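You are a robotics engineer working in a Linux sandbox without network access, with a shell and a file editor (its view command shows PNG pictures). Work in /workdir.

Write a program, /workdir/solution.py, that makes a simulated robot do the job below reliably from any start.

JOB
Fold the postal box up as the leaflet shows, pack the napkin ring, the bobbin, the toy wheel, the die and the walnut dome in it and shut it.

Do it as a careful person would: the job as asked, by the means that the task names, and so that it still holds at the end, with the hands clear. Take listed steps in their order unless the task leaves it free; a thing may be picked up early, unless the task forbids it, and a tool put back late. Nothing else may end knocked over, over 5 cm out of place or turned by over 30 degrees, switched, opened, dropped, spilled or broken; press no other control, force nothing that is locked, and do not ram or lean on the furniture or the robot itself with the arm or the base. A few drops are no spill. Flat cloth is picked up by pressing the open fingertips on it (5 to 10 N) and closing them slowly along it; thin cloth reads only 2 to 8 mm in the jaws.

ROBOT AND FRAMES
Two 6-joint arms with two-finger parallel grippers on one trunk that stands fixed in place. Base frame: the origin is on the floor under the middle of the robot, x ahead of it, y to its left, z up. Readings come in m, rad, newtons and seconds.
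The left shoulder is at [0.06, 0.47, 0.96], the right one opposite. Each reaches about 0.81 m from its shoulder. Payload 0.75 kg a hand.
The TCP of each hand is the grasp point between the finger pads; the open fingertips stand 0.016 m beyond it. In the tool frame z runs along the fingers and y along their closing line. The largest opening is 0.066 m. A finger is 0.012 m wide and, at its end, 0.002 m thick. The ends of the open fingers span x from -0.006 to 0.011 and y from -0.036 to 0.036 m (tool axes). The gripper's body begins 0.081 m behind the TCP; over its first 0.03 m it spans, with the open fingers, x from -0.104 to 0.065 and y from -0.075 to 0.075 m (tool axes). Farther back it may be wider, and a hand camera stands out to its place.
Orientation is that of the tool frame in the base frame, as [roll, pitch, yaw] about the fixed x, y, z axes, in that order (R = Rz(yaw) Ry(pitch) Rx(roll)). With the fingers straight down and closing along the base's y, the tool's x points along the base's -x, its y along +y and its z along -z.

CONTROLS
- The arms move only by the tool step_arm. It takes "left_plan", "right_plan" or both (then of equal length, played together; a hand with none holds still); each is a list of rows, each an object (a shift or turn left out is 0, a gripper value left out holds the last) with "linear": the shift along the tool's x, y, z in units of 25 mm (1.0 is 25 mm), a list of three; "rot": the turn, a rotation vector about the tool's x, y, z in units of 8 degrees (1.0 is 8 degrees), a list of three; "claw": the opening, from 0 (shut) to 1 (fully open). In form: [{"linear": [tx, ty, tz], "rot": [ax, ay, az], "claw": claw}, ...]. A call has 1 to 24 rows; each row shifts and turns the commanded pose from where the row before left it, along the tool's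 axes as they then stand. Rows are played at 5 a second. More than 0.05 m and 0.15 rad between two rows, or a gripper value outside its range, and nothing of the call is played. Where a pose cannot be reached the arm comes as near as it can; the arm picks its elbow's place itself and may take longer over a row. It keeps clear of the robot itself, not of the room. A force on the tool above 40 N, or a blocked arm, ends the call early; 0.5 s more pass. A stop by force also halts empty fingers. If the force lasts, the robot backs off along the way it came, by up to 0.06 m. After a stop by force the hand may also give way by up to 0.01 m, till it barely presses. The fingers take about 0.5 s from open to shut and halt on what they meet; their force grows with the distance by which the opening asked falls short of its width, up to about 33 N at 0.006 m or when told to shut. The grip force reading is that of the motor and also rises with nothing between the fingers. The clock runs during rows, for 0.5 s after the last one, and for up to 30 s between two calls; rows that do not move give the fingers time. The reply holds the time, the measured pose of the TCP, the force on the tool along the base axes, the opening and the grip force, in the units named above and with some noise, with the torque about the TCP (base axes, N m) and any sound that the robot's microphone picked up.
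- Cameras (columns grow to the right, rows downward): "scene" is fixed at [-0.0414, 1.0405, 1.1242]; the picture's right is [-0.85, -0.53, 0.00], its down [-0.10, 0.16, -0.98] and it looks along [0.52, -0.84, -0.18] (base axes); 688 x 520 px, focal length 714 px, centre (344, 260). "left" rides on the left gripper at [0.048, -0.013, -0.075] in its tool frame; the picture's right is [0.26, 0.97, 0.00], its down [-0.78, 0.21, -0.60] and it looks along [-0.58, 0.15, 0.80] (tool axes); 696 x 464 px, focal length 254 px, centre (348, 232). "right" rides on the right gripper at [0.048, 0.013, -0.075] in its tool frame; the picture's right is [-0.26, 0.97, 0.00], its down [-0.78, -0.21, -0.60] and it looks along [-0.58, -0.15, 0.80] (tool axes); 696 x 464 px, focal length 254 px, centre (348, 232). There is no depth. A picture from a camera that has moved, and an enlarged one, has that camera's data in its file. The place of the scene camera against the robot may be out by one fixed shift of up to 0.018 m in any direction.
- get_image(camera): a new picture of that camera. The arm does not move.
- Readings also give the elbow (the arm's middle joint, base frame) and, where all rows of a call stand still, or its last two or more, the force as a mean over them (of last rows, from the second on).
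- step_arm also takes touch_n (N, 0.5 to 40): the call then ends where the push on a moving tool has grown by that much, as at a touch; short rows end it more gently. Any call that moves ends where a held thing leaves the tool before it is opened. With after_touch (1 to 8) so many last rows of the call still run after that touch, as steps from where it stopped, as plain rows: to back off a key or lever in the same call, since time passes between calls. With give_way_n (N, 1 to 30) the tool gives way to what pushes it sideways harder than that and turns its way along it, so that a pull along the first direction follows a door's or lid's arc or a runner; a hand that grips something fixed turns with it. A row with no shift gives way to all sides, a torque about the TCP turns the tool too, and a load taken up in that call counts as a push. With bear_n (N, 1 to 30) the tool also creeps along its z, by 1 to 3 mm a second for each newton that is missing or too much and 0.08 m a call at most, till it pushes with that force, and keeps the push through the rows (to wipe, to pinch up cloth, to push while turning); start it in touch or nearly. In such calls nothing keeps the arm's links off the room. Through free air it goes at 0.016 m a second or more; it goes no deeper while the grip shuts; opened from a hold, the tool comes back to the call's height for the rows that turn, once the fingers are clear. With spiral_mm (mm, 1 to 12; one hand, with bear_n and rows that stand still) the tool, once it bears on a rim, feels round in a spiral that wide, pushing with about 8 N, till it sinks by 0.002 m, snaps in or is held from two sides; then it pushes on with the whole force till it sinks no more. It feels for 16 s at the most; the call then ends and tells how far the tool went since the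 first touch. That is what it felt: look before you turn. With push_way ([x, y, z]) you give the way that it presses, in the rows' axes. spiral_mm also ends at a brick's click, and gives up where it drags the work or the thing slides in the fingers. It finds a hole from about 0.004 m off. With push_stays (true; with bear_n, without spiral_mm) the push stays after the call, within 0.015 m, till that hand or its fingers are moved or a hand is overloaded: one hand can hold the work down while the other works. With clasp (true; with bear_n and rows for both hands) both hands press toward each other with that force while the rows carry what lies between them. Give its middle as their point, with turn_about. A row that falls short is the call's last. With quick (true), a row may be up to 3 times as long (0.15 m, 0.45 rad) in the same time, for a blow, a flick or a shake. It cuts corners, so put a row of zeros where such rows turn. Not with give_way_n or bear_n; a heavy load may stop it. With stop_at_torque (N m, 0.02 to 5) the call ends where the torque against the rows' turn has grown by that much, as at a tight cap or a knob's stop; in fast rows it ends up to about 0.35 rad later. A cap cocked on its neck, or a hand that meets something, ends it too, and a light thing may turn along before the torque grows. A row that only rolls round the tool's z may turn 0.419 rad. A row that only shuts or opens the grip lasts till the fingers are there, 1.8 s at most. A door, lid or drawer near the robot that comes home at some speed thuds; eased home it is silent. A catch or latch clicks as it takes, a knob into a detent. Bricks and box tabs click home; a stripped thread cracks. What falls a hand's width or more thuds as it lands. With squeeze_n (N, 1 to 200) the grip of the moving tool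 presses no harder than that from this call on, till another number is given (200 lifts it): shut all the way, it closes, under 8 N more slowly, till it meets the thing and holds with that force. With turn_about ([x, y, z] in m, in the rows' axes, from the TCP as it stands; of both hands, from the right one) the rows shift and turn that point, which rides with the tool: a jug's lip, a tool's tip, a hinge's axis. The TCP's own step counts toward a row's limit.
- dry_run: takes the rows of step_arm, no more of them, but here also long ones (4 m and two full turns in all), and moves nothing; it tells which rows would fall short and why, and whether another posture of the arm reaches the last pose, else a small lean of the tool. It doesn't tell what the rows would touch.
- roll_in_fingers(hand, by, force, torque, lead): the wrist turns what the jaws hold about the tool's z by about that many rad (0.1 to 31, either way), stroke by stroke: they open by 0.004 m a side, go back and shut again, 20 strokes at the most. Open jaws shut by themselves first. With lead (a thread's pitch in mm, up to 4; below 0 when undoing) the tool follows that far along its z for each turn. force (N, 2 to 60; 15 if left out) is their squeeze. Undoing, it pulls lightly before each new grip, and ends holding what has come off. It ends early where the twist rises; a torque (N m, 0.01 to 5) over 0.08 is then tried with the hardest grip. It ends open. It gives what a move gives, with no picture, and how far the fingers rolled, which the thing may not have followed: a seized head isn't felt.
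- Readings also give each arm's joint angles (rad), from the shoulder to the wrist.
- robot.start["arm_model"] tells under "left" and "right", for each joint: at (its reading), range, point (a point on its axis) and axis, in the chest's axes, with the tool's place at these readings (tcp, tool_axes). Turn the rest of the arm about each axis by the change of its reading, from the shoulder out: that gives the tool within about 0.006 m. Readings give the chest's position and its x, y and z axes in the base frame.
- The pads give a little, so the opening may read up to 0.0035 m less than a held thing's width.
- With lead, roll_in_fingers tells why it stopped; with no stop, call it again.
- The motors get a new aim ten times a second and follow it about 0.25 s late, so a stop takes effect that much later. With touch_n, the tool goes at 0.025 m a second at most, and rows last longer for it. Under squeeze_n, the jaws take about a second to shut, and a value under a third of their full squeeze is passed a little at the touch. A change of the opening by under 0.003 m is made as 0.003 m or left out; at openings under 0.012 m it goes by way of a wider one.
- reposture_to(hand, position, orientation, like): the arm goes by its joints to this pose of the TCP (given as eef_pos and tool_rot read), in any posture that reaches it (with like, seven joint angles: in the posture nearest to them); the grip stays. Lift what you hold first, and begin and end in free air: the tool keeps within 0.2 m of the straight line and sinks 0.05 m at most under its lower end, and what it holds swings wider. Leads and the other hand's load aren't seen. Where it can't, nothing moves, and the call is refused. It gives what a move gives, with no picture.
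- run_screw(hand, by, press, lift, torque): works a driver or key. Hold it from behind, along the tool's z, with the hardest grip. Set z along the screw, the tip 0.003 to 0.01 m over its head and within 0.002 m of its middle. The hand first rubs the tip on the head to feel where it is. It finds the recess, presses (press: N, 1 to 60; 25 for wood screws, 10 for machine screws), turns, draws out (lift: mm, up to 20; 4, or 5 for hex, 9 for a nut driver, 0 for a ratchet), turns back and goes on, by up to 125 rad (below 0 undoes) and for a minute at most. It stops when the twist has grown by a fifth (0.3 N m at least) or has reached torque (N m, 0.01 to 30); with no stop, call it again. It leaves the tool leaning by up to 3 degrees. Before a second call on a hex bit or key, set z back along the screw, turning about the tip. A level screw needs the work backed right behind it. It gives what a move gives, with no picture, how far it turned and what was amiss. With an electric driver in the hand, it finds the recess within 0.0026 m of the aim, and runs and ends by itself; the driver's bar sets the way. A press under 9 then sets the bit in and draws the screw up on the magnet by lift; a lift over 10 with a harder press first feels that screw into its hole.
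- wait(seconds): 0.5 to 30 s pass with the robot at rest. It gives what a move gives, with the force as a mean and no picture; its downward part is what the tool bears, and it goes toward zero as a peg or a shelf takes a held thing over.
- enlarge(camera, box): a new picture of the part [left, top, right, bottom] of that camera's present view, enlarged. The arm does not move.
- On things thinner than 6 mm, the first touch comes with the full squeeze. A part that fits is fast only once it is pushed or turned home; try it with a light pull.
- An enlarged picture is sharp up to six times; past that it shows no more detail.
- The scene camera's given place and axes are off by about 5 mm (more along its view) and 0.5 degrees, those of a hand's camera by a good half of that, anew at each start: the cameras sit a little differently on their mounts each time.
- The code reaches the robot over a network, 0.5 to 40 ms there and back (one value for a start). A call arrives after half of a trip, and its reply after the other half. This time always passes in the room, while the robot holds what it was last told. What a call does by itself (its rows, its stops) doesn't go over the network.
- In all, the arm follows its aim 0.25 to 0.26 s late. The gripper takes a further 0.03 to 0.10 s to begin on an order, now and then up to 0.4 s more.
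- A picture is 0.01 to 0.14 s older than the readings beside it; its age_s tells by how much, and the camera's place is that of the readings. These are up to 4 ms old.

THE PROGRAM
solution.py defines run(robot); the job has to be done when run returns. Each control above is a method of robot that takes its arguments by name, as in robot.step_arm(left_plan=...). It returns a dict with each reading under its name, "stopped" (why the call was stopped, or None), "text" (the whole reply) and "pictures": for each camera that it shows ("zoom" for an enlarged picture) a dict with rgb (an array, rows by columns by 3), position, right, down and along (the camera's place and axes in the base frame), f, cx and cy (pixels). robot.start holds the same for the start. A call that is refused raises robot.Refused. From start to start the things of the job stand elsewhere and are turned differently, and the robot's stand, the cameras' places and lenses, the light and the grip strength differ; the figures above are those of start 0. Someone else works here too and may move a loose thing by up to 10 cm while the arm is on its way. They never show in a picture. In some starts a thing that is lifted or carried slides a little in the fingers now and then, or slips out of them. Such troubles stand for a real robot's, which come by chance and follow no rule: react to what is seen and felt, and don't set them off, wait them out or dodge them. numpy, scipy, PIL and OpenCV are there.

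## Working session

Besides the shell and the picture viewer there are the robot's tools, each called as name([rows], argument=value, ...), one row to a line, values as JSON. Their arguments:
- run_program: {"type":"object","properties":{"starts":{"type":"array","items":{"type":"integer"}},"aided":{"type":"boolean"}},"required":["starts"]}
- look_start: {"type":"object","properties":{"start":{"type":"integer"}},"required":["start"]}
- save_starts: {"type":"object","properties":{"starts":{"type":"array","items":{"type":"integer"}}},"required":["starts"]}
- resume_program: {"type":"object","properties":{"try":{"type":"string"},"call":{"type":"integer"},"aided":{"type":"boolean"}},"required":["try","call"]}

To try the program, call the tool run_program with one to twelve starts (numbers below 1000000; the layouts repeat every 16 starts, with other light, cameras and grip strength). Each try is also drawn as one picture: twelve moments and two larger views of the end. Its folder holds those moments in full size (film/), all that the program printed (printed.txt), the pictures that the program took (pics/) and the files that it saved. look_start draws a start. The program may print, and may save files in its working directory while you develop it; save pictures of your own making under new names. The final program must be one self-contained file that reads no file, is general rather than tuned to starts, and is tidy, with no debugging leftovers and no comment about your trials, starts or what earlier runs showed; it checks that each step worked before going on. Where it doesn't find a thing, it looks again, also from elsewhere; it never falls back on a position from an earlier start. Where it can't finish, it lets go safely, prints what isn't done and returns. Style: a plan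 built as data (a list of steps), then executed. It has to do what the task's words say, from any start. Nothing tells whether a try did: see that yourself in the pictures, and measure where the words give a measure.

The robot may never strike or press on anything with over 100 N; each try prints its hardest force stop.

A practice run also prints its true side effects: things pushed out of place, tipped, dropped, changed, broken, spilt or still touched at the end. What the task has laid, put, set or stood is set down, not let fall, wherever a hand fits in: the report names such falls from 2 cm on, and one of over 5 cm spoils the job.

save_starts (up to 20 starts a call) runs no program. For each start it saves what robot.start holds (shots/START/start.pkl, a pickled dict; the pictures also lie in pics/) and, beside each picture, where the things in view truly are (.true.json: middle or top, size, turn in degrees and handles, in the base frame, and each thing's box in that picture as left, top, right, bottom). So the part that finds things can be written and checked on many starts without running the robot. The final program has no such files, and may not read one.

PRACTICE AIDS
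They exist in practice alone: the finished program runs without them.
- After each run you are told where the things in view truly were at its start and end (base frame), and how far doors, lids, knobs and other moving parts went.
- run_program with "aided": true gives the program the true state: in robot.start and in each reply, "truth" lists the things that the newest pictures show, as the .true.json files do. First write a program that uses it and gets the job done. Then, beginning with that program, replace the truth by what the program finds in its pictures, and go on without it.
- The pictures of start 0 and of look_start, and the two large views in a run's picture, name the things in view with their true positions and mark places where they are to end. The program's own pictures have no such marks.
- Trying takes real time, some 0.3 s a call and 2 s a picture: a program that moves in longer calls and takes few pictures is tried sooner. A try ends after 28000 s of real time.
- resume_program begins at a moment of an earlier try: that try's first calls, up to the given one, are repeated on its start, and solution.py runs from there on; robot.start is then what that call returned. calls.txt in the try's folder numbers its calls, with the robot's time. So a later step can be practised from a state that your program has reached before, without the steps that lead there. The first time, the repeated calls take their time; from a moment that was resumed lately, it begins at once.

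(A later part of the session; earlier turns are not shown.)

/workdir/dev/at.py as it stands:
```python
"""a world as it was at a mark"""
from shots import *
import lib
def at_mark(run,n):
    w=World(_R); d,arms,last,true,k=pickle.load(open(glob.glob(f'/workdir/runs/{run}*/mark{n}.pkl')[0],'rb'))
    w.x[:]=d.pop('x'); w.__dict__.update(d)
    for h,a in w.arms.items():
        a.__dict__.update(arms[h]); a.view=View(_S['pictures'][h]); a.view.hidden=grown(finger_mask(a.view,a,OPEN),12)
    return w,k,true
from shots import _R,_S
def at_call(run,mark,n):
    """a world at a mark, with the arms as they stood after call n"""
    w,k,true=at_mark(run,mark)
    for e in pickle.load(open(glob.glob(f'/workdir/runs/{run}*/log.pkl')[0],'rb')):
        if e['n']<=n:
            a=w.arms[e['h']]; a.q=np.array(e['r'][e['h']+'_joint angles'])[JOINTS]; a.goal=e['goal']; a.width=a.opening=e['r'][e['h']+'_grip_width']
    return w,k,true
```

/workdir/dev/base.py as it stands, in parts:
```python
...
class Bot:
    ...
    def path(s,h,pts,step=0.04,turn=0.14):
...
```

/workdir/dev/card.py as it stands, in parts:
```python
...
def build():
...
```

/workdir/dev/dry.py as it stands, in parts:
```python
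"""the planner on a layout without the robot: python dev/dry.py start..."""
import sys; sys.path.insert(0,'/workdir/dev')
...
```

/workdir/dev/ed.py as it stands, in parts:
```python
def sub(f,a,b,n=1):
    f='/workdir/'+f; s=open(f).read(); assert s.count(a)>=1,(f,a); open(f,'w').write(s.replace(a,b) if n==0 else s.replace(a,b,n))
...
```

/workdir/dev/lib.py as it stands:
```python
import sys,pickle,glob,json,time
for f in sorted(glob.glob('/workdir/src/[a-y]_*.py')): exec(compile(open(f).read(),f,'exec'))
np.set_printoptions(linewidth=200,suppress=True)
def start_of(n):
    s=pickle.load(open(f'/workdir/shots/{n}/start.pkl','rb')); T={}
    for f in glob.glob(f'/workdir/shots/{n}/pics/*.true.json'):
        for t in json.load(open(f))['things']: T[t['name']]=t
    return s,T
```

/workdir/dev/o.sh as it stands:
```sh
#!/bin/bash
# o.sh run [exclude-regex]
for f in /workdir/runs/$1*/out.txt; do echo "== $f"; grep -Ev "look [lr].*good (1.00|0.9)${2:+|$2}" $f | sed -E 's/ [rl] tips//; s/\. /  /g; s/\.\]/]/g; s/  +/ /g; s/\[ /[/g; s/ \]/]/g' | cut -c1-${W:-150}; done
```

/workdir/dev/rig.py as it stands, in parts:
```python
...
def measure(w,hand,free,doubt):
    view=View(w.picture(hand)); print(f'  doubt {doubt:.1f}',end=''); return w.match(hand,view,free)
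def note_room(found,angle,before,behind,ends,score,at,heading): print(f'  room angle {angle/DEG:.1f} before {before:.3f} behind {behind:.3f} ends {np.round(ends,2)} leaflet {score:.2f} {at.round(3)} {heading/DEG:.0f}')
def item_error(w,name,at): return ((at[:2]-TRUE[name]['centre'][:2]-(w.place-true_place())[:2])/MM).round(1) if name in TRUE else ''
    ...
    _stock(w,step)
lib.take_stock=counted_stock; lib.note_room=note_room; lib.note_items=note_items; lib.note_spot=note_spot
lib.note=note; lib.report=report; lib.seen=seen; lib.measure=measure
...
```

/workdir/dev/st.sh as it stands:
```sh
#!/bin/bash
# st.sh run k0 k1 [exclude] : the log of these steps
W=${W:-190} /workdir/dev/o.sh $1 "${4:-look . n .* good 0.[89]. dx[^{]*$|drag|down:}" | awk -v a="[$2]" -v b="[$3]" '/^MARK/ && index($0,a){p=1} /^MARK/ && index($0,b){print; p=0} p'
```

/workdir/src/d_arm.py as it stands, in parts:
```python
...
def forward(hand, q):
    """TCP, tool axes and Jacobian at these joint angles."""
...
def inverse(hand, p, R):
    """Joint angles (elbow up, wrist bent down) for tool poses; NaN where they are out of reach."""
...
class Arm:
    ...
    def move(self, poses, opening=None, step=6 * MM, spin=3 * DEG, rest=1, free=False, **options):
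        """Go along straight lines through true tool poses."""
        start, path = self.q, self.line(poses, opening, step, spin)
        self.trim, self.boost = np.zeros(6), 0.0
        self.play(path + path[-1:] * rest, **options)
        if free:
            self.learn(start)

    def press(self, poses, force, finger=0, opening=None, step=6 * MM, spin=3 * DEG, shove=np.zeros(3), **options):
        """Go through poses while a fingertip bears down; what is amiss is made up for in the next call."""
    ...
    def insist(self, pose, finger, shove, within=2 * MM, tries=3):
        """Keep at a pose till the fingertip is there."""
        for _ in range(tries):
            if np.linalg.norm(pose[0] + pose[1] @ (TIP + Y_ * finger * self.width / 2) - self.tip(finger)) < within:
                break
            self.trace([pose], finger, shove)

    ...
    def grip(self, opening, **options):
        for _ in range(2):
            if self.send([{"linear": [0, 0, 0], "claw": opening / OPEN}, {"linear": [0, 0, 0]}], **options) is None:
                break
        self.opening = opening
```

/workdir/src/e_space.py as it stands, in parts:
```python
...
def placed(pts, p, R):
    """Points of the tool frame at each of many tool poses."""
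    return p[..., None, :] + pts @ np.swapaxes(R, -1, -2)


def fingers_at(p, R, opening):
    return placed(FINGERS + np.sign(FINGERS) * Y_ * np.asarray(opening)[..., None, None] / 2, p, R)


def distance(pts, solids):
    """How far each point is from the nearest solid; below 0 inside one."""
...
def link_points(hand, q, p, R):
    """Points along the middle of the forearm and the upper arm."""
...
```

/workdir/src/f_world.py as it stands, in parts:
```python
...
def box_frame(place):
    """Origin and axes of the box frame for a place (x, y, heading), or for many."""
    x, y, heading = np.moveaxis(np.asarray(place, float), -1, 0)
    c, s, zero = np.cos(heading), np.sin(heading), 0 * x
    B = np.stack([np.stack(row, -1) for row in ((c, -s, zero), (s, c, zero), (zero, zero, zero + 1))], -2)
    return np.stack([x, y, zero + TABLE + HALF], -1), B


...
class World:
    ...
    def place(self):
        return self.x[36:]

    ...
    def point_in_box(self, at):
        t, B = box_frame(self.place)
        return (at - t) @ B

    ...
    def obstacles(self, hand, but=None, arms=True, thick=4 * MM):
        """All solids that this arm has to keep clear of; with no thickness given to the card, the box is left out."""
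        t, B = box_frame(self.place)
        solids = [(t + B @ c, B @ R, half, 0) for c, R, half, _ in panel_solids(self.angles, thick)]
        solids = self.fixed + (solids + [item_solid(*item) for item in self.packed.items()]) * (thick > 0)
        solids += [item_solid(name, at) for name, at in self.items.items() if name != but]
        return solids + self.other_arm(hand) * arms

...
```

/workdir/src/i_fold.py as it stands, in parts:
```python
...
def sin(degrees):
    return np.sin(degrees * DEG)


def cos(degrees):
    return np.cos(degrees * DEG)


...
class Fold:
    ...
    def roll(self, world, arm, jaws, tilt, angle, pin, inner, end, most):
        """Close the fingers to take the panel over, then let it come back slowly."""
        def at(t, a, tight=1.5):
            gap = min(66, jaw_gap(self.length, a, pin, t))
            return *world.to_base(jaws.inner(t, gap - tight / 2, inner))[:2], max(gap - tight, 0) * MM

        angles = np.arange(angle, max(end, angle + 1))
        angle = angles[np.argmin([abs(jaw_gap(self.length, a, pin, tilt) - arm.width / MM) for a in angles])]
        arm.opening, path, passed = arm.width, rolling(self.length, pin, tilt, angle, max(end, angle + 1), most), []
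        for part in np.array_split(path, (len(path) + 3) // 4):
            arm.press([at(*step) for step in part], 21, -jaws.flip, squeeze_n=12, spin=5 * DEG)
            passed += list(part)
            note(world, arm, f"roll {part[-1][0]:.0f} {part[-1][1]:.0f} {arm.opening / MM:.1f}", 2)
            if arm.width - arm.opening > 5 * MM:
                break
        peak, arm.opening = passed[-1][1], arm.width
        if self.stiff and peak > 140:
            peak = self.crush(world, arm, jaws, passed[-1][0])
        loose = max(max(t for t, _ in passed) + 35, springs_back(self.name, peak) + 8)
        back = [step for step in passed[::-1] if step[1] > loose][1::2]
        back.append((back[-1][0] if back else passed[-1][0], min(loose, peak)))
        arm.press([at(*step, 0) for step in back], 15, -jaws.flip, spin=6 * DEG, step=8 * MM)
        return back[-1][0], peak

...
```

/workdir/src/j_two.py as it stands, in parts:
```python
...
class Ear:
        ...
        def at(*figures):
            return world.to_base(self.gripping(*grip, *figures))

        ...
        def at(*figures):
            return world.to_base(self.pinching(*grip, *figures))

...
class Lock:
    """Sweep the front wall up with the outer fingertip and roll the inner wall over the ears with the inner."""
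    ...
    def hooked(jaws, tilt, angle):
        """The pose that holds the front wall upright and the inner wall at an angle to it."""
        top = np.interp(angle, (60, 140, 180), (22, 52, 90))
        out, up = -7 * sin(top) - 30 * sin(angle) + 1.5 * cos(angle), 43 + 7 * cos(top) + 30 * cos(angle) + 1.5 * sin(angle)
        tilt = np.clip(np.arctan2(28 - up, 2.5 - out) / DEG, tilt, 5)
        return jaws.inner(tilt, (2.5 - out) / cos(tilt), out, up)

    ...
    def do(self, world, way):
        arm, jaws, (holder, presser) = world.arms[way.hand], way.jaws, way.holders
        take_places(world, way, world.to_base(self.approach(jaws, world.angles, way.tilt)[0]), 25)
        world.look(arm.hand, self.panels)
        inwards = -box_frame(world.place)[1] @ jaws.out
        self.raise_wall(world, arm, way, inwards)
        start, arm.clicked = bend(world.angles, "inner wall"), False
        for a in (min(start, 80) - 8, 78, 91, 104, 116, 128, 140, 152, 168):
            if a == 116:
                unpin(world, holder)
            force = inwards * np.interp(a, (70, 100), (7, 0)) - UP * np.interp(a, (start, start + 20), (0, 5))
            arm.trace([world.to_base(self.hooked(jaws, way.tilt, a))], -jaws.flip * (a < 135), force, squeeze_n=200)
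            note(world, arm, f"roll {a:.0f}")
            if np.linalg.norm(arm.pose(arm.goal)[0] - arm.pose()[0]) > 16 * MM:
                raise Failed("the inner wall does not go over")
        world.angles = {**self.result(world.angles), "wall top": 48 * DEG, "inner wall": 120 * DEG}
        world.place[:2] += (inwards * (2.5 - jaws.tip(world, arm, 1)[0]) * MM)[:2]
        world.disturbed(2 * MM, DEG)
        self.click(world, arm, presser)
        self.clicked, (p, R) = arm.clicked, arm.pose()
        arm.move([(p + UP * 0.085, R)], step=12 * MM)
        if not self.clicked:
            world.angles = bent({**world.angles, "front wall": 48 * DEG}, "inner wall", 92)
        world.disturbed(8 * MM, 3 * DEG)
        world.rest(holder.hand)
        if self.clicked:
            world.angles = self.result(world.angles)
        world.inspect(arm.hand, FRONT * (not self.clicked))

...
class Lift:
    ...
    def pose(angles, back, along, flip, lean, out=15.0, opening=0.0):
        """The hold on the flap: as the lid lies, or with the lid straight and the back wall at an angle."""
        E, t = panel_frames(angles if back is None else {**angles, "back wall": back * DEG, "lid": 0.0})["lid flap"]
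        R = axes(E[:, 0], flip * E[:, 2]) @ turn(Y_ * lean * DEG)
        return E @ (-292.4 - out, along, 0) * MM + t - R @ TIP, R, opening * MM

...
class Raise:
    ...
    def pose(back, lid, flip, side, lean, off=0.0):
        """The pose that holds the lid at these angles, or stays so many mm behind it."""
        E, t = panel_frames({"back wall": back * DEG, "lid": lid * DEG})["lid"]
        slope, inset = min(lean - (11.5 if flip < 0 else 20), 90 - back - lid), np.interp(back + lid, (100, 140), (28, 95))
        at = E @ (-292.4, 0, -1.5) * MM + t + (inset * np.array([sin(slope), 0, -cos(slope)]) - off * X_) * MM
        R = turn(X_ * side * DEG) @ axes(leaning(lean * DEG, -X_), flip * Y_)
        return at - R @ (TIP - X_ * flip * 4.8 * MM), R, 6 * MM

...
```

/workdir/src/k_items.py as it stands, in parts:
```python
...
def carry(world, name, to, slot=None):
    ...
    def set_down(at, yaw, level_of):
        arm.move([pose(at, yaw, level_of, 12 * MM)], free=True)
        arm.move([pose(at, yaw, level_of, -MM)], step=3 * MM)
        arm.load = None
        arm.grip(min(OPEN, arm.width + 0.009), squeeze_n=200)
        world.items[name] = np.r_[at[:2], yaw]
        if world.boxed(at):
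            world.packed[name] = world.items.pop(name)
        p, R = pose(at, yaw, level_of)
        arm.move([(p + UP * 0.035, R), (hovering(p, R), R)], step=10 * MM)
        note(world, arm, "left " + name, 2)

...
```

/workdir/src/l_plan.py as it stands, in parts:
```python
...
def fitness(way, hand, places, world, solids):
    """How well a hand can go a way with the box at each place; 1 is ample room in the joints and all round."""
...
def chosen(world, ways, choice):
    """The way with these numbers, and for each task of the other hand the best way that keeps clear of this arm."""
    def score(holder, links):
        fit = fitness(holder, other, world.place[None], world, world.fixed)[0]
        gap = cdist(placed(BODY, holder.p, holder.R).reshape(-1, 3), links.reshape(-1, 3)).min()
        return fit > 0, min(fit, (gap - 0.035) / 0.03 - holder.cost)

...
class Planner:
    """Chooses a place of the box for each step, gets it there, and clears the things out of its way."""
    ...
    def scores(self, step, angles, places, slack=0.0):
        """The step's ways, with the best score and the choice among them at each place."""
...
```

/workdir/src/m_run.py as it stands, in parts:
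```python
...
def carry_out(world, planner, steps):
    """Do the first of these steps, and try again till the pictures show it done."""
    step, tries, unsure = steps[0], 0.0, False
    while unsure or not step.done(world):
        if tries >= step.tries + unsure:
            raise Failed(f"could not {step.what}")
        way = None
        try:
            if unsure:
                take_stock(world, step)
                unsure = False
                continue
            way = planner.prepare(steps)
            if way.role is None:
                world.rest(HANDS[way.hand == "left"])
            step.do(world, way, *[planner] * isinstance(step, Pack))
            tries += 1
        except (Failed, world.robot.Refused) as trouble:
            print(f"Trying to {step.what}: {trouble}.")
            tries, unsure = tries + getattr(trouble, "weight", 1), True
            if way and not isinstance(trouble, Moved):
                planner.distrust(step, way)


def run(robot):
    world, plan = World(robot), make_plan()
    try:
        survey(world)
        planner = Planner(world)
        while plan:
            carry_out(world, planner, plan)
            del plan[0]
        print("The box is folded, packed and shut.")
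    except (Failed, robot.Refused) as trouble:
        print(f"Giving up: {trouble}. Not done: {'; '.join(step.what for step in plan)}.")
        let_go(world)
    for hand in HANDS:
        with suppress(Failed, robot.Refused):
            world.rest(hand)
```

```bash
cd /workdir && cat > /tmp/cl4.py <<'E'
import sys; sys.path.insert(0,'/workdir/dev')
from at import *
w,k,true=at_mark('104_start14',588)
P=Planner(w); step=Lock()
ways,score,choice=P.scores(step,w.angles,w.place[None],.5); way=chosen(w,ways,choice[0])
t,B=box_frame(w.place); p,R=placed(way.p,t,B),B@way.R
links=w.point_in_box(link_points(way.hand,inverse(way.hand,p,R),p,R))
for hs,suit,dur in way.helpers:
  for k in suit:
    h=hs[k]; f=fitness(h,'right',w.place[None],w,w.fixed)[0]
    if f>0.6: print(k,round(f,2),round(h.cost,2),h.R[1][:,2].round(2),[round(cdist(placed(BODY,h.p[j],h.R[j]),links[dur].reshape(-1,3)).min()/MM) for j in (0,1)], h in way.holders)
E
OMP_NUM_THREADS=1 python /tmp/cl4.py | tail -30; grep -n "CLIP" runs/104_start14/out.txt | head -20; cat dev/selfcol.py | head -40
```

```text
125 0.73 0.28 [ 0.53 -0.   -0.85] [157, 188] False
147 0.83 0.47 [ 0.66 -0.   -0.75] [161, 190] False
148 0.83 0.47 [ 0.66 -0.   -0.75] [129, 146] False
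228 1.17 0.13 [ 0.19 -0.32 -0.93] [134, 158] False
229 1.17 0.13 [ 0.19 -0.32 -0.93] [149, 173] False
230 1.17 0.13 [ 0.19 -0.32 -0.93] [147, 169] False
232 1.17 0.13 [ 0.32 -0.19 -0.93] [143, 168] False
233 1.17 0.13 [ 0.32 -0.19 -0.93] [155, 180] False
234 1.17 0.13 [ 0.32 -0.19 -0.93] [145, 169] False
236 0.78 0.13 [ 0.37 -0.   -0.93] [147, 172] False
237 0.71 0.13 [ 0.37 -0.   -0.93] [160, 184] False
269 1.02 0.28 [-0.   -0.53 -0.85] [134, 169] False
271 1.02 0.28 [-0.   -0.53 -0.85] [130, 144] False
272 1.02 0.28 [ 0.26 -0.46 -0.85] [153, 178] False
273 1.02 0.28 [ 0.26 -0.46 -0.85] [162, 187] False
274 1.02 0.28 [ 0.26 -0.46 -0.85] [158, 182] False
276 1.02 0.28 [ 0.46 -0.26 -0.85] [159, 188] False
277 1.02 0.28 [ 0.46 -0.26 -0.85] [170, 200] False
278 1.02 0.28 [ 0.46 -0.26 -0.85] [160, 189] False
280 0.73 0.28 [ 0.53 -0.   -0.85] [163, 192] False
281 1.02 0.28 [ 0.53 -0.   -0.85] [176, 205] False
282 1.02 0.28 [ 0.53 -0.   -0.85] [163, 192] False
283 1.02 0.28 [ 0.53 -0.   -0.85] [125, 144] False
305 0.83 0.47 [-0.   -0.66 -0.75] [140, 148] False
309 0.83 0.47 [ 0.66 -0.   -0.75] [180, 206] False
310 0.83 0.47 [ 0.66 -0.   -0.75] [149, 164] False
58 0.88 0.28 [ 0.22 -0.48 -0.85] [79, 69] False
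59 1.02 0.28 [ 0.22 -0.48 -0.85] [80, 70] True
66 0.83 0.47 [ 0.28 -0.59 -0.75] [93, 84] False
67 0.83 0.47 [ 0.28 -0.59 -0.75] [94, 85] False
323:   CLIP 621 row 11 (row 11: the arm would meet the other arm; short by 0.004 m and 0.0 rad)
345:   CLIP 664 row 12 (row 12: the arm would meet the other arm; short by 0.012 m and 0.0 rad)
367:   CLIP 707 row 12 (row 12: the arm would meet the other arm; short by 0.013 m and 0.0 rad)
392:   CLIP 756 row 12 (row 12: the arm would meet the other arm; short by 0.008 m and 0.0 rad)
import sys; sys.path.insert(0,'/workdir/dev')
from rig import *
def rows_for(cur,poses):
    p0,R0=cur; rows=[]
    for p,R in poses:
        rows.append({"linear":(R0.T@(p-p0)/.025).tolist(),"rot":(turn_of(R0.T@R)/(8*DEG)).tolist()}); p0,R0=p,R
    return rows
def rand_R(rng,most=45):
    return axes(leaning(rng.uniform(0,most)*DEG,level(rng.uniform(0,7))),level(rng.uniform(0,7)))
def gap(hand,p,R,solids,op):
    q=inverse(hand,p,R)
    if not joint_margin(q[None])>0.08: return np.nan
    return min(distance(np.vstack([placed(BODY,p,R),fingers_at(p,R,op)]),solids).min(),distance(link_points(hand,q,p,R),solids).min()-.035)
def sample(robot,w,hand,rng,solids,box,dirs,out,kind):
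    a=w.arms[hand]
    for _ in range(4000):
        R=rand_R(rng); p=rng.uniform(*box); g=gap(hand,p,R,solids,a.width)
        if not -.008<g<.002: continue
        d=dirs(p); poses=[(p+d*.004*k,R) for k in range(18,-1,-1)]
        gs=[gap(hand,*poses[k],solids,a.width) for k in (0,9)]
        if not (gs[0]>.04 and gs[1]>g): continue
        q0=inverse(hand,*poses[0]); qs=np.linspace(a.q,q0,6)[1:-1]
        lead=[forward(hand,q-np.array([0,.25,0,0,0,0])*np.sin(np.pi*(k+1)/5))[:2] for k,q in enumerate(qs)]
        try: r=robot.dry_run(**{hand+'_plan':rows_for(a.command,lead+poses)})
        except robot.Refused as e: print('refused',e); continue
        out.append(dict(kind=kind,hand=hand,poses=poses,text=r['text'],width=a.width,oq=a.other.q.copy(),ocmd=a.other.command,owidth=a.other.width)); return
def run(robot):
    w,k=begin(robot); rng=np.random.default_rng(int(abs(robot.start['left_eef_pos'][0])*1e4)); out=[]
    for h,a in w.arms.items(): a.swing([a.q-[0,.25,0,0,0,0],a.joints_for(*rest_pose(h)[:2])])
    for op in (OPEN,.004):
        for h,a in w.arms.items(): a.grip(op)
        for n in range(70):
            h=HANDS[n%2]; sg=1 if h=='left' else -1
            sample(robot,w,h,rng,ROBOT,([.18,min(-.1*sg,.45*sg),.75],[.33,max(-.1*sg,.45*sg),.85]),lambda p:unit(np.array([1,0,rng.uniform(0,1.2)])),out,'body')
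    for n in range(10):
        h=HANDS[n%2]; a=w.arms[h]; o=a.other; sg=1 if h=='left' else -1
        a.swing(a.joints_for(*rest_pose(h)[:2]),(OPEN,.004,.03)[n%3])
        while True:
            p=rng.uniform([.28,-.12,.95],[.42,.12,.97]); R=rand_R(rng,35); q=inverse(o.hand,p,R)
            if joint_margin(q[None])>.1: break
```

```bash
cd /workdir && cat > /tmp/cl5.py <<'E'
import sys; sys.path.insert(0,'/workdir/dev')
from at import *
for n in (621,664,707,756):
    w,k,true=at_call('104_start14',588,n)
    a,o=w.arms['right'],w.arms['left']
    po,Ro,_=forward('left',o.q); links=link_points('left',o.q,po,Ro)
    fine=np.linspace(links[0],links[6],40)
    p,R,_=forward('right',a.q); d=cdist(placed(BODY,p,R),fine)
    i,j=np.unravel_index(d.argmin(),d.shape)
    print(n,p.round(3),round(d.min()/MM),BODY[i]/MM,j, round(cdist(placed(BODY,p,R),links).min()/MM), round(cdist(link_points('right',a.q,p,R),fine).min()/MM))
E
OMP_NUM_THREADS=1 python /tmp/cl5.py; sed -n 315,330p runs/104_start14/out.txt | cut -c1-200
```

```text
621 [0.407 0.079 0.908] 47 [ 20.  75. -72.] 29 51 186
664 [0.408 0.08  0.906] 45 [ 20.  75. -72.] 29 49 184
707 [0.407 0.078 0.908] 46 [ 20.  75. -72.] 29 51 185
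756 [0.408 0.078 0.908] 45 [ 20.  75. -72.] 29 50 184
 609 roll 78: l tips [ 89.5 -21.1 28.1] [ 53.8 -21. 57.5] lag [ 0.1 -1. -0.4] F [ 4. 3. -0.] w 46.2/45.3 sq 1
 610 roll 91: l tips [ 92.9 -25.3 30. ] [ 55.5 -25.2 52.2] lag [-3.2 3.1 -2.2] F [4. 5. 2.] w 43.5/42.4 sq 0
 611 roll 104: l tips [ 95.4 -26. 27.2] [ 57.6 -26.3 42.2] lag [-5.4 4. 0.6] F [1. 1. 2.] w 40.7/39.2 sq 0
 613 roll 116: l tips [ 93. -24.9 28.7] [ 57.1 -25.2 37.1] lag [-3.2 2.9 -0.8] F [4. 3. 6.] w 36.8/35.9 sq 6
 614 roll 128: l tips [ 91.1 -24.2 29.4] [ 55.8 -24.5 32.4] lag [-0.5 2.3 -1.7] F [5. 3. 5.] w 35.4/32.3 sq 11
 615 roll 140: l tips [ 89.9 -19.5 23.7] [ 63.3 -19.5 21.1] lag [-1.5 -2.4 4.2] F [4. 4. 3.] w 26.7/28.6 sq 2
 616 roll 152: l tips [ 90.3 -19.2 16.9] [ 65.3 -19.2 14.6] lag [-0.6 -2.6 5.7] F [-4. -4. 0.] w 25.1/24.3 sq 1
 617 roll 168: l tips [ 88. -20. 16.8] [ 69.2 -19.9 15.2] lag [ 2.1 -2. 0.1] F [-6. -4. -0.] w 18.9/17.1 sq 8
   CLIP 621 row 11 (row 11: the arm would meet the other arm; short by 0.004 m and 0.0 rad)
   T 629 {right side: 88, right front ear: 88, wall top: 11, front wall: 52, left front ear: 89, left side: 88}
  doubt 9.4  629 look l n 365 good 0.85 dx [-1.   1.1  0.3] err [3.4 1.1] 0.5 {'front wall': (43, 52), 'wall top': (48, 11), 'inner wall': (52, 86)}
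  route from [0.017 0.483] 92 -> here left cost 0.07 score 0.60 {'tilt': -45} (1, 0)
  636 look r n 112 good 0.88 dx [-2.3 -1.6 -0.4] err [2.4 3.1] 0.6 
 642 pin: r tips [-1.8 -2. 2.9] [2.9 0.8 2.9] lag [-0.5 0.6 0.4] F [ 5. -5. 23.] w 5.5/4.0 sq 0
  643 look l n 137 good 0.97 dx [ 1.4 -0.1 -0.4] err [2.5 2.3] 0.5 {'front wall': (52, 52), 'wall top': (46, 11), 'inner wall': (51, 86)}
 646 wedged: l tips [103.4 -22.3 21.9] [ 56.6 -22.5 68.4] lag [-1.6 0.3 1.1] F [2. 4. 2.] w 66.0/66.0 sq 0
```

```bash
cd /workdir && for s in 13 9 2; do echo == $s; dev/st.sh 104_start$s 17 18 'doubt|route' | cut -c1-170 | head -60; done
```

```text
== 13
MARK 607 1212s 1514s [17] fold the left lid wing to 50 degrees
 613 touch: [-211.7 -51.5 0.7] [-211.8 -115.7 -2.1] lag [0.7 0.5 0.6] F [-5 1 8] w 64.3/66.0 sq 0
 616 down: [-211.9 -53.2 0.6] [-211.9 -115.1 -2] lag [0.2 2.1 0.6] F [-0 -2 30] w 61.9/61.2 sq 2
 STOP 617 stopped in row 1 (right hand): the force on the tool passed its limit at 40 N (the readings are from after the stop); th
Trying to fold the left lid wing to 50 degrees: a move of the right arm was stopped in row 1 (right hand): the force on the tool passed its limit at 40 N (the readings ar
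 T 623 {left lid wing: 1}
 items toy 2.9 0.93 [2.5 2.2] wal 3.5 0.88 [2.5 1.7] die 3.7 0.93 [1 2.7] bob 8.5 0.71 [1 4.2]
 items toy 2.9 0.93 [2.8 2] wal 3.5 0.88 [2.8 1.5] die 3.7 0.93 [1.3 2.5] bob 5.0 0.85 [-0.2 3] nap 5.6 0.84 [-2.2 1.5]
 638 touch: [-211.7 -50.6 1.5] [-212.3 -116.2 -1.5] lag [1 0.4 1.2] F [-4 2 7] w 65.7/66.0 sq 0
 641 down: [-212 -53.6 1.1] [-212.6 -116.6 -1.3] lag [0.4 3.2 1.4] F [0 -4 22] w 63.0/62.5 sq 0
 643 pry 3 57.5: [-212.3 -55 0.9] [-212 -112.3 3.5] lag [0.3 -1 2.2] F [1 -9 24] w 57.4/48.5 sq 15
 644 pry 15 55.7: [-213.1 -55.4 1.6] [-212.6 -100.2 13] lag [0.9 -5.2 3] F [5 -9 20] w 46.3/48.5 sq 0
 T 649 {right lid wing: 92, right back ear: 88, left lid wing: 9, box: (0.459, -0.003, 50.0, 0)}
 656 touch: [-213.6 -51.1 1.4] [-214.7 -114.7 -1.5] lag [3 0 1.1] F [-6 -0 8] w 63.7/66.0 sq 0
 659 down: [-214 -53.1 0.9] [-214.8 -114.8 -1.4] lag [0.4 2.5 1.4] F [-3 -4 18] w 61.7/60.6 sq 2
 661 pry 3 54.0: [-214.5 -55 1] [-213.1 -109.1 3.1] lag [-0.4 -2.8 2.2] F [1 -10 19] w 54.2/45.2 sq 12
 662 pry 15 52.1: [-214.4 -54.6 1.1] [-213.3 -104.8 13.7] lag [-0.3 -3.5 2.2] F [3 -7 24] w 51.8/45.2 sq 12
 663 pry 24 49.2: [-214.4 -54.6 1.6] [-213.5 -99.8 20.9] lag [-0.2 -3.3 1.9] F [3 -4 27] w 49.1/42.1 sq 6
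 664 pry 33 45.7: [-214.4 -54.4 1.8] [-214.2 -93 26.2] lag [0.3 -3.6 1.9] F [-4 -4 30] w 45.7/39.0 sq 5
 665 pry 39 42.9: [-214.1 -54 2.2] [-214 -87.4 28.9] lag [-0.1 -3.9 1.7] F [-3 -2 29] w 42.8/35.9 sq 4
 666 roll 39 107 26.9: [-214.6 -68.3 2.9] [-215 -93.2 24] lag [0.6 11.9 -0.8] F [-1 -9 24] w 32.6/26.9 sq 10
 T 672 {left lid wing: 38, box: (0.454, 0.004, 48.0, 0)}
 681 touch: [-212.5 -43.4 1.3] [-212.8 -109.1 -1.6] lag [1.5 -1 0.6] F [-6 1 8] w 65.7/66.0 sq 0
 683 down: [-212.3 -43.9 1] [-212.8 -109.3 -1.7] lag [0 0.3 0.7] F [1 0 24] w 65.5/65.7 sq 0
 684 roll 13 64 52.0: [-213.1 -47.2 1.4] [-212.5 -99.6 13.6] lag [0.1 3.8 0.8] F [5 -2 14] w 53.8/52.0 sq 6
 685 roll 29 91 43.0: [-212.8 -47.6 1.8] [-213 -84.6 21.8] lag [0.1 3.2 1.6] F [0 -5 20] w 42.1/43.0 sq 0
 686 roll 39 119 29.9: [-213.1 -47.2 1.8] [-213.3 -68.5 19.1] lag [0.4 2.1 2.4] F [-1 -6 23] w 27.4/29.9 sq 0
 687 roll 39 139 20.9: [-213 -47.2 1.7] [-213.2 -61.6 13.2] lag [0.3 2 2.5] F [-4 -9 25] w 18.4/20.9 sq 0
 688 roll 29 160 13.9: [-213 -47.4 1.5] [-212.9 -57.9 7.4] lag [0.3 2.2 2] F [2 -7 21] w 12.1/13.9 sq 0
 689 roll 0 180 10.7: [-212.7 -42.4 3.4] [-212.6 -56.4 3.5] lag [-0 -0.2 -1.5] F [-10 -5 28] w 14.0/10.7 sq 9
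 T 695 {left lid wing: 96, box: (0.451, 0.007, 48.0, 0)}
MARK 695 1396s 1642s [18] fold the left lid wing to 88 degrees
== 9
MARK 589 1129s 1419s [17] fold the left lid wing to 50 degrees
 595 touch: [-212 -50.1 0.7] [-211.7 -115.9 -2.3] lag [0.9 -0 1.4] F [-2 -0 9] w 65.8/66.0 sq 1
 598 down: [-212.1 -50.2 0.4] [-212.5 -112.9 -2.5] lag [0.5 0.2 1.7] F [3 -0 16] w 62.7/62.6 sq 0
 600 pry 3 59.7: [-211.9 -51 0.6] [-212 -110.8 3.5] lag [-0 0.2 1.8] F [2 -8 24] w 59.9/51.5 sq 14
 601 pry 15 57.6: [-212.6 -54 1.1] [-212.8 -104.2 13.9] lag [0.9 0.3 2.4] F [5 -8 27] w 51.8/51.5 sq 8
 T 605 {right lid wing: 92, left lid wing: 8}
 611 touch: [-211.5 -49.6 0.5] [-211.5 -115.3 -2.5] lag [0.5 -0.6 1] F [-1 1 7] w 65.8/66.0 sq 0
 614 down: [-211.5 -50.1 0.2] [-211.5 -112.8 -2.6] lag [0 0.5 1.3] F [5 -2 29] w 62.7/62.7 sq 0
 616 pry 3 59.6: [-211.5 -50.2 0.5] [-211.6 -109.5 3.8] lag [0 -0.2 1.1] F [4 -8 27] w 59.4/51.3 sq 12
 617 pry 15 56.7: [-211.7 -49.7 0.9] [-211.9 -104.2 15] lag [0.2 -0.7 1.2] F [5 -7 20] w 56.3/48.2 sq 11
 618 pry 24 52.8: [-212.4 -50.7 0.7] [-212.4 -97.5 21.3] lag [0.9 -0.4 1.8] F [4 -6 28] w 51.2/45.1 sq 7
 619 pry 33 46.6: [-212.4 -50.7 1.2] [-212.5 -90.7 26.5] lag [1 0.8 1.2] F [0 -7 28] w 47.3/40.6 sq 2
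 620 roll 36 96 37.0: [-213.3 -57.3 1.9] [-213.3 -87.8 24.7] lag [1.6 7 0.7] F [-2 -6 22] w 38.1/37.0 sq 7
 621 roll 39 116 26.5: [-213.1 -57.9 2.1] [-213.4 -82 22.2] lag [1.5 8.9 -0.7] F [-3 -10 25] w 31.4/26.5 sq 10
 622 roll 39 135 18.0: [-212.1 -52.1 2] [-212.2 -75.8 21.7] lag [0.6 6.2 -3.1] F [-6 -11 27] w 30.8/18.0 sq 14
 T 627 {left lid wing: 35, box: (0.45, 0.057, 50.0, 0)}
 636 touch: [-211 -44.7 0.3] [-210.6 -110.1 -2.5] lag [-0.1 -0.7 0.7] F [-1 -1 14] w 65.5/66.0 sq 0
 639 down: [-210.9 -44.7 0.5] [-210.9 -105.1 -2.3] lag [0.1 0.1 0.6] F [1 0 20] w 60.5/60.3 sq 0
 641 pry -0 57.0: [-210.8 -45 0.6] [-210.9 -100.4 0.2] lag [-0 -0.4 0.5] F [3 -4 24] w 55.4/49.3 sq 4
 642 roll 16 73 47.9: [-210.9 -44.7 0.9] [-211.2 -91.5 14.5] lag [0.2 0.3 0.8] F [1 0 20] w 48.7/47.9 sq 1
 643 roll 33 100 38.8: [-211 -45.3 1.5] [-211.4 -76.8 21.9] lag [0.2 0 1.3] F [-1 -1 21] w 37.5/38.8 sq 0
 644 roll 39 127 25.1: [-211.2 -46.5 1.4] [-211.3 -64.7 16.3] lag [0.4 0.9 1.7] F [-1 -1 20] w 23.5/25.1 sq 0
 645 roll 35 153 15.2: [-212.4 -49.3 1.5] [-212.4 -60.1 9.1] lag [1.4 3.6 1.6] F [3 -2 21] w 13.2/15.2 sq 0
 STOP 646 stopped in row 11 (right hand): the force on the tool passed its limit at 44 N (the readings are from after the stop); t
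Trying to fold the left lid wing to 50 degrees: a move of the right arm was stopped in row 11 (right hand): the force on the tool passed its limit at 44 N (the readings a
 STOP 647 stopped in row 2 (right hand): the held thing left the tool; the commanded pose is now the measured one
 T 653 {left lid wing: 86, box: (0.448, 0.064, 47.0, 0)}
 items wal 1.4 0.95 [1.4 0.4] toy 3.3 0.88 [-0.1 -0.6] bob 3.6 0.90 [-1.6 -1.1] die 3.8 0.85 [1.4 -0.6]
 items wal 1.4 0.95 [1.4 0.4] toy 3.3 0.88 [-0.1 -0.6] bob 3.6 0.90 [-1.6 -1.1] die 3.8 0.85 [1.4 -0.6] nap 8.4 0.78 [-1.1 1.9]
MARK 660 1270s 1523s [18] fold the left lid wing to 88 degrees
== 2
MARK 652 1283s 1541s [17] fold the left lid wing to 50 degrees
 658 touch: [-211.3 -49.5 1.7] [-211.3 -115.2 -1.2] lag [0.3 -0.7 0.1] F [-2 1 10] w 65.7/66.0 sq 0
 661 down: [-211.7 -52.1 1.2] [-211.6 -115.1 -1.2] lag [0.4 2.7 0.4] F [5 -6 25] w 63.0/62.6 sq 0
 663 pry 3 57.5: [-211.8 -54.1 1.2] [-211.9 -111.5 3.9] lag [0.5 -0.3 1] F [4 -12 26] w 57.4/49.5 sq 18
 664 pry 15 56.2: [-211.9 -54 1.5] [-211.9 -107.8 15.4] lag [0.6 -0.8 1] F [4 -11 30] w 55.6/49.5 sq 16
 665 pry 24 53.0: [-212.3 -52.8 1.7] [-212.7 -101.8 22.9] lag [1.2 -1.5 1] F [4 -7 29] w 53.3/46.4 sq 9
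 666 pry 33 49.8: [-212.1 -52.8 2] [-212.4 -94.9 28.7] lag [1 -1.6 1] F [0 -7 29] w 49.9/43.3 sq 6
 667 pry 39 46.9: [-212.4 -53 2.1] [-212.7 -89.8 31.3] lag [1.3 -1.3 1.1] F [0 -5 27] w 47.0/40.2 sq 4
 T 672 {left lid wing: 33}
 679 touch: [-213 -45 1.5] [-213.4 -110.2 -1.5] lag [2.1 -0.9 -0.5] F [-8 3 13] w 65.3/66.0 sq 0
 682 down: [-212.3 -48.1 1] [-212.3 -107.8 -1.4] lag [-0.8 2.6 -0.2] F [3 -6 22] w 59.8/60.5 sq 0
 684 pry 1 55.7: [-212.4 -48.5 0.9] [-212.5 -95.8 1.6] lag [-0.8 -4.1 0.4] F [7 -8 27] w 47.3/46.5 sq 3
 685 roll 21 84 40.3: [-212.2 -48.4 1.5] [-212.6 -85.7 15.7] lag [-0.8 -0.5 0.5] F [8 -2 18] w 40.0/40.3 sq 0
 686 roll 39 112 30.7: [-213.2 -48.4 1.8] [-213.4 -71.6 20.6] lag [-0.1 -0.7 1] F [4 -2 20] w 29.9/30.7 sq 0
 687 roll 39 139 18.2: [-213.5 -48.5 1.9] [-213.4 -61.5 12.5] lag [0.2 -0.9 1.1] F [4 -2 21] w 16.7/18.2 sq 0
 688 roll 38 159 10.4: [-213.9 -50.3 1.4] [-213.8 -58.4 7.9] lag [0.5 1.4 1.2] F [1 -1 31] w 10.4/10.4 sq 0
 STOP 689 stopped in row 1 (right hand): the held thing left the tool; the commanded pose is now the measured one
 STOP 691 stopped in row 9 (right hand): the force on the tool passed its limit at 48 N (the readings are from after the stop); th
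Trying to fold the left lid wing to 50 degrees: a move of the right arm was stopped in row 9 (right hand): the force on the tool passed its limit at 48 N (the readings ar
 STOP 692 stopped in row 2 (right hand): the held thing left the tool; the commanded pose is now the measured one
 T 698 {left lid wing: 89, box: (0.442, 0.056, 58.0, 0)}
 items wal 2.2 0.92 [0.8 -1.7] die 3.2 0.88 [0.8 0.3] bob 5.3 0.79 [0.8 -1.2] nap 11.1 0.74 [-0.2 -2.2]
 704 look r n 237 good 0.89 dx [-0.1 -0.6 0.1] err [8.1 -5.1] -0.8 
 items wal 2.2 0.92 [0.9 -1.9] toy 3.0 0.89 [-2.1 0.1] die 3.2 0.88 [0.9 0.1] bob 5.2 0.79 [2.4 0.1] nap 11.1 0.74 [-0.1 -2.4]
MARK 704 1387s 1618s [18] fold the left lid wing to 88 degrees
```

```bash
cd /workdir && python - <<'E'
import sys; sys.path.insert(0,'/workdir/dev')
from ed import *
sub('src/l_plan.py','min(fit, (gap - 0.035) / 0.03 - holder.cost)','min(fit, (gap - 0.045) / 0.02 - holder.cost)')
sub('src/j_two.py','out, up = -7 * sin(top) - 30 * sin(angle) + 1.5 * cos(angle), 43 + 7 * cos(top) + 30 * cos(angle) + 1.5 * sin(angle)','out, up = -7 * sin(top) - 28 * sin(angle) + 1.5 * cos(angle), 43 + 7 * cos(top) + 28 * cos(angle) + 1.5 * sin(angle)')
sub('src/j_two.py','np.interp(a, (70, 100), (7, 0))','np.interp(a, (start - 5, start + 25), (7, 0))')
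sub('src/k_items.py','''        arm.move([pose(at, yaw, level_of, -MM)], step=3 * MM)
        arm.load = None
        arm.grip(min(OPEN, arm.width + 0.009), squeeze_n=200)
''','''        arm.move([pose(at, yaw, level_of, -MM)], step=3 * MM)
        arm.insist((*pose(at, yaw, level_of, -MM), arm.opening), 0, np.zeros(3), within=4 * MM)
        arm.load, solids = None, world.obstacles(hand, name, arms=False, thick=HALF)
        roomy = [by for by in (0.02, 0.014) if distance(fingers_at(*arm.pose(), arm.width + by), solids).min() > 3 * MM]
        arm.grip(min(OPEN, arm.width + max(roomy, default=0.009)), squeeze_n=200)
''')
sub('src/i_fold.py','''            arm.press([at(*step) for step in part], 21, -jaws.flip, squeeze_n=12, spin=5 * DEG)
''','''            arm.press([at(*step) for step in part], 21 if part[-1][1] < 162 else 13, -jaws.flip, squeeze_n=12, spin=5 * DEG)
''')
sub('src/i_fold.py','''        arm.press([at(*step, 0) for step in back], 15,''','''        arm.boost = min(arm.boost, 2)
        arm.press([at(*step, 0) for step in back], 15,''')
sub('src/m_run.py','''    except (Failed, robot.Refused) as trouble:
        print(f"Giving up''','''    except Exception as trouble:
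        print(f"Giving up''')
E
cat dev/s.sh dev/sol_whole.py dev/lib.py dev/build.py; grep -n "roll\|wedged\|upright\|sweep" runs/104_start8/out.txt | sed -n '/sweep/,$p' | head -40 | cut -c1-170
```

```text
#!/bin/bash
# s.sh run call k1 [levels] [opts]
cat > /workdir/solution.py <<F
import sys; sys.path.insert(0,'/workdir/dev')
from rig import *
def run(robot):
    w,k=begin(robot,'$1',$2,${5:-maxfails=1}); go(w,k,$3,levels={$4})
F
import sys; sys.path.insert(0,'/workdir/dev')
from rig import *
def run(robot): whole(robot,maxfails=6)
import sys,pickle,glob,json,time
for f in sorted(glob.glob('/workdir/src/[a-y]_*.py')): exec(compile(open(f).read(),f,'exec'))
np.set_printoptions(linewidth=200,suppress=True)
def start_of(n):
    s=pickle.load(open(f'/workdir/shots/{n}/start.pkl','rb')); T={}
    for f in glob.glob(f'/workdir/shots/{n}/pics/*.true.json'):
        for t in json.load(open(f))['things']: T[t['name']]=t
    return s,T
"""concatenate src into one file without the logging calls"""
import glob,re,ast,sys
text=''.join(open(f).read() for f in sorted(glob.glob('/workdir/src/*.py')))
text=text.replace('measure(self, hand, free, options[0][0])','self.match(hand, View(self.picture(hand)), free)')
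lines=text.split('\n'); drop=set()
for node in ast.walk(ast.parse(text)):
    if isinstance(node,ast.Expr) and isinstance(node.value,ast.Call) and isinstance(node.value.func,ast.Name) and node.value.func.id in('note','report','seen','note_room','note_items','note_spot'):
        drop|=set(range(node.lineno-1,node.end_lineno))
text='\n'.join(l for i,l in enumerate(lines) if i not in drop)
tree=ast.parse(text)
assert not re.search(r'\b(note\w*|report|seen|measure)\(',text)
open(sys.argv[1] if len(sys.argv)>1 else '/workdir/solution.py','w').write(text)
print(len(text.split('\n')),'lines; longest',max(map(len,text.split('\n'))))
261: 522 sweep 40: l tips [103.1 23.5 17.6] [56.6 23.8 64.4] lag [ 5.9 -1.6 2.6] F [ 1. -4. -8.] w 66.0/66.0 sq 0
262: 523 sweep 68: l tips [97.4 24.9 24.5] [50.5 24.9 71. ] lag [ 1.3 -2.7 3.7] F [ 3. -6. -8.] w 66.0/66.0 sq 1
263: 524 sweep 83: l tips [91.5 25.4 26.7] [44.9 25. 73.5] lag [ 0. -3. 3.2] F [ 5. -1. -6.] w 66.0/66.0 sq 0
264: 525 sweep 87: l tips [88.2 24.8 28.3] [41.4 24.4 74.8] lag [ 1.6 -2.5 1.8] F [ 4. -1. -5.] w 66.0/66.0 sq 1
265: 525 upright: l tips [88.2 24.8 28.3] [41.4 24.4 74.8] lag [ 1.6 -2.5 1.8] F [ 4. -1. -5.] w 66.0/66.0 sq 1
266: 526 roll 72: l tips [87.2 22. 34.4] [53.7 22.5 66.2] lag [ 1.9 -0.2 -4.1] F [4. 5. 3.] w 46.2/46.4 sq 1
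267: 527 roll 78: l tips [88.2 20.9 30.8] [52.3 21.1 60.4] lag [ 1.5 0.9 -0.9] F [ 3. 2. -3.] w 46.5/45.3 sq 2
268: 528 roll 91: l tips [93.3 21.1 30.9] [56. 20.8 53.4] lag [-3.6 1. -1. ] F [ 2. 1. -2.] w 43.6/42.4 sq 0
269: 529 roll 104: l tips [94.9 20.2 30.7] [57.1 19.9 46.2] lag [-5. 1.9 -0.9] F [ 0. 2. -2.] w 40.9/39.2 sq 1
270: 531 roll 116: l tips [91. 19.5 34.1] [53.2 19. 43.3] lag [-0.4 2.6 -4.3] F [-0. 2. 4.] w 38.9/35.9 sq 16
271: 532 roll 128: l tips [89.8 21. 32.8] [51.1 19.4 36.8] lag [ 2.4 1.7 -3.4] F [1. 4. 8.] w 38.9/32.3 sq 33
272: 533 roll 140: l tips [92.7 18.8 36.4] [51.5 17.8 33.8] lag [ 2.6 3.4 -6.3] F [-0. 3. 12.] w 41.3/28.6 sq 33
273: 534 roll 152: l tips [92.8 17.1 36.6] [52. 16.7 33.9] lag [ 4.5 4.7 -11.6] F [-4. 0. 22.] w 40.9/24.3 sq 33
274: 535 roll 168: l tips [92.9 16.6 36.6] [52.1 16.5 33.8] lag [ 7.9 5. -16.8] F [-4. 3. 27.] w 40.9/17.1 sq 33
287: 573 wedged: l tips [109.9 22.6 21.2] [63. 22.8 67.6] lag [-2.3 -0.7 -0.3] F [2. 4. 2.] w 66.0/66.0 sq 1
288: 574 sweep 40: l tips [103.5 22.1 25.2] [57.1 23.1 72.1] lag [ 5.4 -0.6 -5. ] F [ 1. -1. -5.] w 66.0/66.0 sq 0
289: 575 sweep 68: l tips [95.3 22.6 28.6] [48.8 22.8 75.4] lag [ 3.2 -0.7 -0.5] F [ 3. -0. -5.] w 66.0/66.0 sq 1
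290: 576 sweep 83: l tips [92.4 22.4 28.7] [45.7 22.2 75.4] lag [-0.8 -0.3 1.2] F [ 6. 4. -3.] w 66.0/66.0 sq 0
291: 577 sweep 87: l tips [92.3 22.2 28.8] [45.6 21.8 75.4] lag [-2.6 -0.1 1.4] F [ 9. 6. -3.] w 66.0/66.0 sq 0
292: 577 upright: l tips [92.3 22.2 28.8] [45.6 21.8 75.4] lag [-2.6 -0.1 1.4] F [ 9. 6. -3.] w 66.0/66.0 sq 0
293: 578 roll 72: l tips [91.5 20.4 33.2] [57.8 21. 64.9] lag [-2.3 1.2 -2.9] F [6. 4. 5.] w 46.2/46.4 sq 1
294: 579 roll 78: l tips [91.4 21. 28.9] [55.5 21.1 58.4] lag [-1.6 0.9 0.9] F [ 6. 1. -0.] w 46.5/45.3 sq 2
295: 580 roll 91: l tips [92.1 21.9 29.3] [54.4 21.6 51.8] lag [-2.2 0.2 0.5] F [ 3. 0. -2.] w 43.9/42.4 sq 1
296: 581 roll 104: l tips [92.8 22.7 28.6] [57. 22.4 43. ] lag [-3.9 -0.6 1.7] F [ 2. 2. -3.] w 38.6/39.2 sq 1
297: 583 roll 116: l tips [87.6 24.5 28.6] [53.3 24.2 36.9] lag [ 1.3 -2.2 1.6] F [1. 4. 6.] w 35.3/35.9 sq 1
298: 584 roll 128: l tips [85.4 23.7 29.5] [52.2 23.6 32.3] lag [ 4.2 -1.6 0.5] F [1. 6. 7.] w 33.3/32.3 sq 3
299: 585 roll 140: l tips [87.8 23.5 26.4] [60.8 23.5 24. ] lag [ 0.7 -1.5 3.5] F [1. 3. 3.] w 27.1/28.6 sq 0
300: 586 roll 152: l tips [87.4 22.8 22.1] [63.4 22.9 19.9] lag [ 1.8 -0.8 2.6] F [-1. 0. 3.] w 24.1/24.3 sq 1
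301: 587 roll 168: l tips [86.5 21.3 20.7] [68.1 21.2 19.2] lag [ 3.3 0.7 -1.7] F [-2. 1. 10.] w 18.5/17.1 sq 6
341: 660 roll 29 86 41.4: r tips [-211.9 84.9 22.1] [-211.7 48.9 1.8] lag [0.2 0.4 0.9] F [-2. -1. 21.] w 41.3/41.4 sq 0
342: 661 roll 44 114 29.9: r tips [-212.1 69.5 21.6] [-212. 49.4 2. ] lag [0.5 0.6 1.9] F [-3. 1. 22.] w 28.1/29.9 sq 0
343: 662 roll 44 135 18.8: r tips [-212.2 61.9 13.8] [-212.1 49.6 1.8] lag [0.6 0.2 2. ] F [-4. -1. 24.] w 17.2/18.8 sq 0
351: 676 roll 29 100 40.6: r tips [-213.4 77.1 21.9] [-213. 41.6 2.2] lag [ 0.2 -0.1 1.1] F [-3. 1. 19.] w 40.6/40.6 sq 0
352: 677 roll 35 127 27.9: r tips [-213.2 65.7 19.1] [-213.1 41.9 2.4] lag [ 0.2 -0.9 0.9] F [ 0. 1. 21.] w 29.0/27.9 sq 0
353: 678 roll 29 153 18.1: r tips [-213.4 58.6 10.5] [-213.5 43.5 2.2] lag [ 0.5 -1.6 1.4] F [ 5. 2. 16.] w 17.2/18.1 sq 0
354: 679 roll 9 174 13.6: r tips [-212.9 56.5 3.8] [-213.1 43.2 1.6] lag [-0. -1.5 1. ] F [ 2. 2. 21.] w 13.5/13.6 sq 0
374: 717 roll 15 65 45.5: r tips [-210.1 -50.5 2.1] [-210.5 -95.2 13.8] lag [ 0.2 -0.5 0.2] F [ 7. -4. 16.] w 46.2/45.5 sq 2
375: 718 roll 30 92 36.7: r tips [-212. -50.2 2.5] [-211.8 -81.2 20. ] lag [ 1.9 -1.6 0.8] F [ 6. -5. 24.] w 35.6/36.7 sq 0
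376: 719 roll 39 119 24.0: r tips [-212.3 -50.5 2.4] [-212. -67.8 16.6] lag [ 2.1 -1.5 1.4] F [-0. -4. 27.] w 22.4/24.0 sq 0
377: 720 roll 39 139 16.3: r tips [-212.2 -50.7 2.2] [-212.1 -62.7 12. ] lag [ 2. -1. 1.4] F [-5. -4. 26.] w 15.5/16.3 sq 0
```

```bash
cd /workdir && python - <<'E'
import sys; sys.path.insert(0,'/workdir/dev')
from ed import *
sub('src/m_run.py','''        except (Failed, world.robot.Refused) as trouble:
            print(f"Trying to {step.what}: {trouble}.")
''','''        except Exception as trouble:
            print(f"Trying to {step.what}: {trouble}.")
            note_trouble(world, trouble)
''')
sub('dev/build.py',"'note_spot')","'note_spot','note_trouble')")
sub('dev/rig.py',"lib.take_stock=counted_stock;","""def note_trouble(w,e):
    if not isinstance(e,(Failed,w.robot.Refused)): print('BUG'); traceback.print_exc(file=sys.stdout,limit=-3,chain=False)
lib.note_trouble=note_trouble; lib.take_stock=counted_stock;""")
sub('dev/dry.py',"    return w\ndef draw","    import resource; print('  rss',resource.getrusage(0).ru_maxrss//1024)\n    return w\ndef draw")
E
time dev/dryall.sh "0 3 5" "14 8 9"
```

```text
0 91s D10 0 pnL12:1.2 ptL34:0.7 D18 6 D16 D1 7 D6 8 D20 11 D5 12 D4 14 D12 D6 15 D8 D6 23 PnL34:0.7 24 PbL24:1.1 25 PtL24:0.4 26 pdL42:0.8 PdL24:0.9 27 pwL42:0.6 PwL0:0.8 28 low [(0.27, 7), (0.44, 27), (0.49, 17)]
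  rss 256
3 71s pnR24:0.9 ptR34:0.7 pbR34:0.5 D16 D2 0 D10 8 D9 11 D18 15 D13 23 PnR24:0.7 24 PbR34:0.5 25 PtR34:0.6 26 PdR42:0.2 27 PwR12:1.2 28 low [(0.24, 26), (0.53, 27), (0.57, 24)]
  rss 396
5 86s pnR24:1.1 ptR24:1.1 pwR24:0.4 D18 0 pbR42:0.5 D13 8 D15 11 D15 15 PnR12:1.2 24 PbR12:1.2 25 PtR24:0.7 26 PdR34:0.9 27 PwR34:0.2 28 low [(0.44, 27), (0.54, 10), (0.61, 14)]
  rss 397
14 97s D10 0 pnL12:1.1 D12 6 D12 7 D8 8 pbL24:1.2 D21 11 D4 12 D2 13 D3 14 D16 15 D8 D1 21 X ptL42:0.6 D8 PnL34:0.5 24 PbL24:1.1 25 PtL24:0.6 26 PdL24:0.3 27 pwL34:1.0 PwL0:0.7 28 low [(0.37, 14), (0.42, 27), (0.51, 7)]
  rss 260
8 76s ptR12:0.9 pnR34:0.6 D12 0 D12 8 D7 9 D9 10 pbL24:1.1 pdR42:0.0 D24 15 D1 16 D11 23 PnR34:0.5 24 PbL24:1.1 25 PtR12:0.7 26 PdR0:0.5 27 PwR24:1.1 28 low [(0.31, 8), (0.54, 26), (0.58, 13)]
  rss 346
9 85s pnR24:1.1 D10 0 D12 8 D16 9 ptL42:0.5 10 pbL34:1.0 11 D19 15 D6 23 PnR24:1.0 24 PbL34:0.9 25 PtL12:0.6 26 PdR34:0.5 27 PwR12:0.9 28 low [(0.53, 10), (0.64, 26), (0.65, 14)]
  rss 377
real	4m18.583s
user	8m21.252s
sys	0m1.217s
```

```bash
cd /workdir && cp dev/sol_whole.py solution.py
```

```text
(no output)
```

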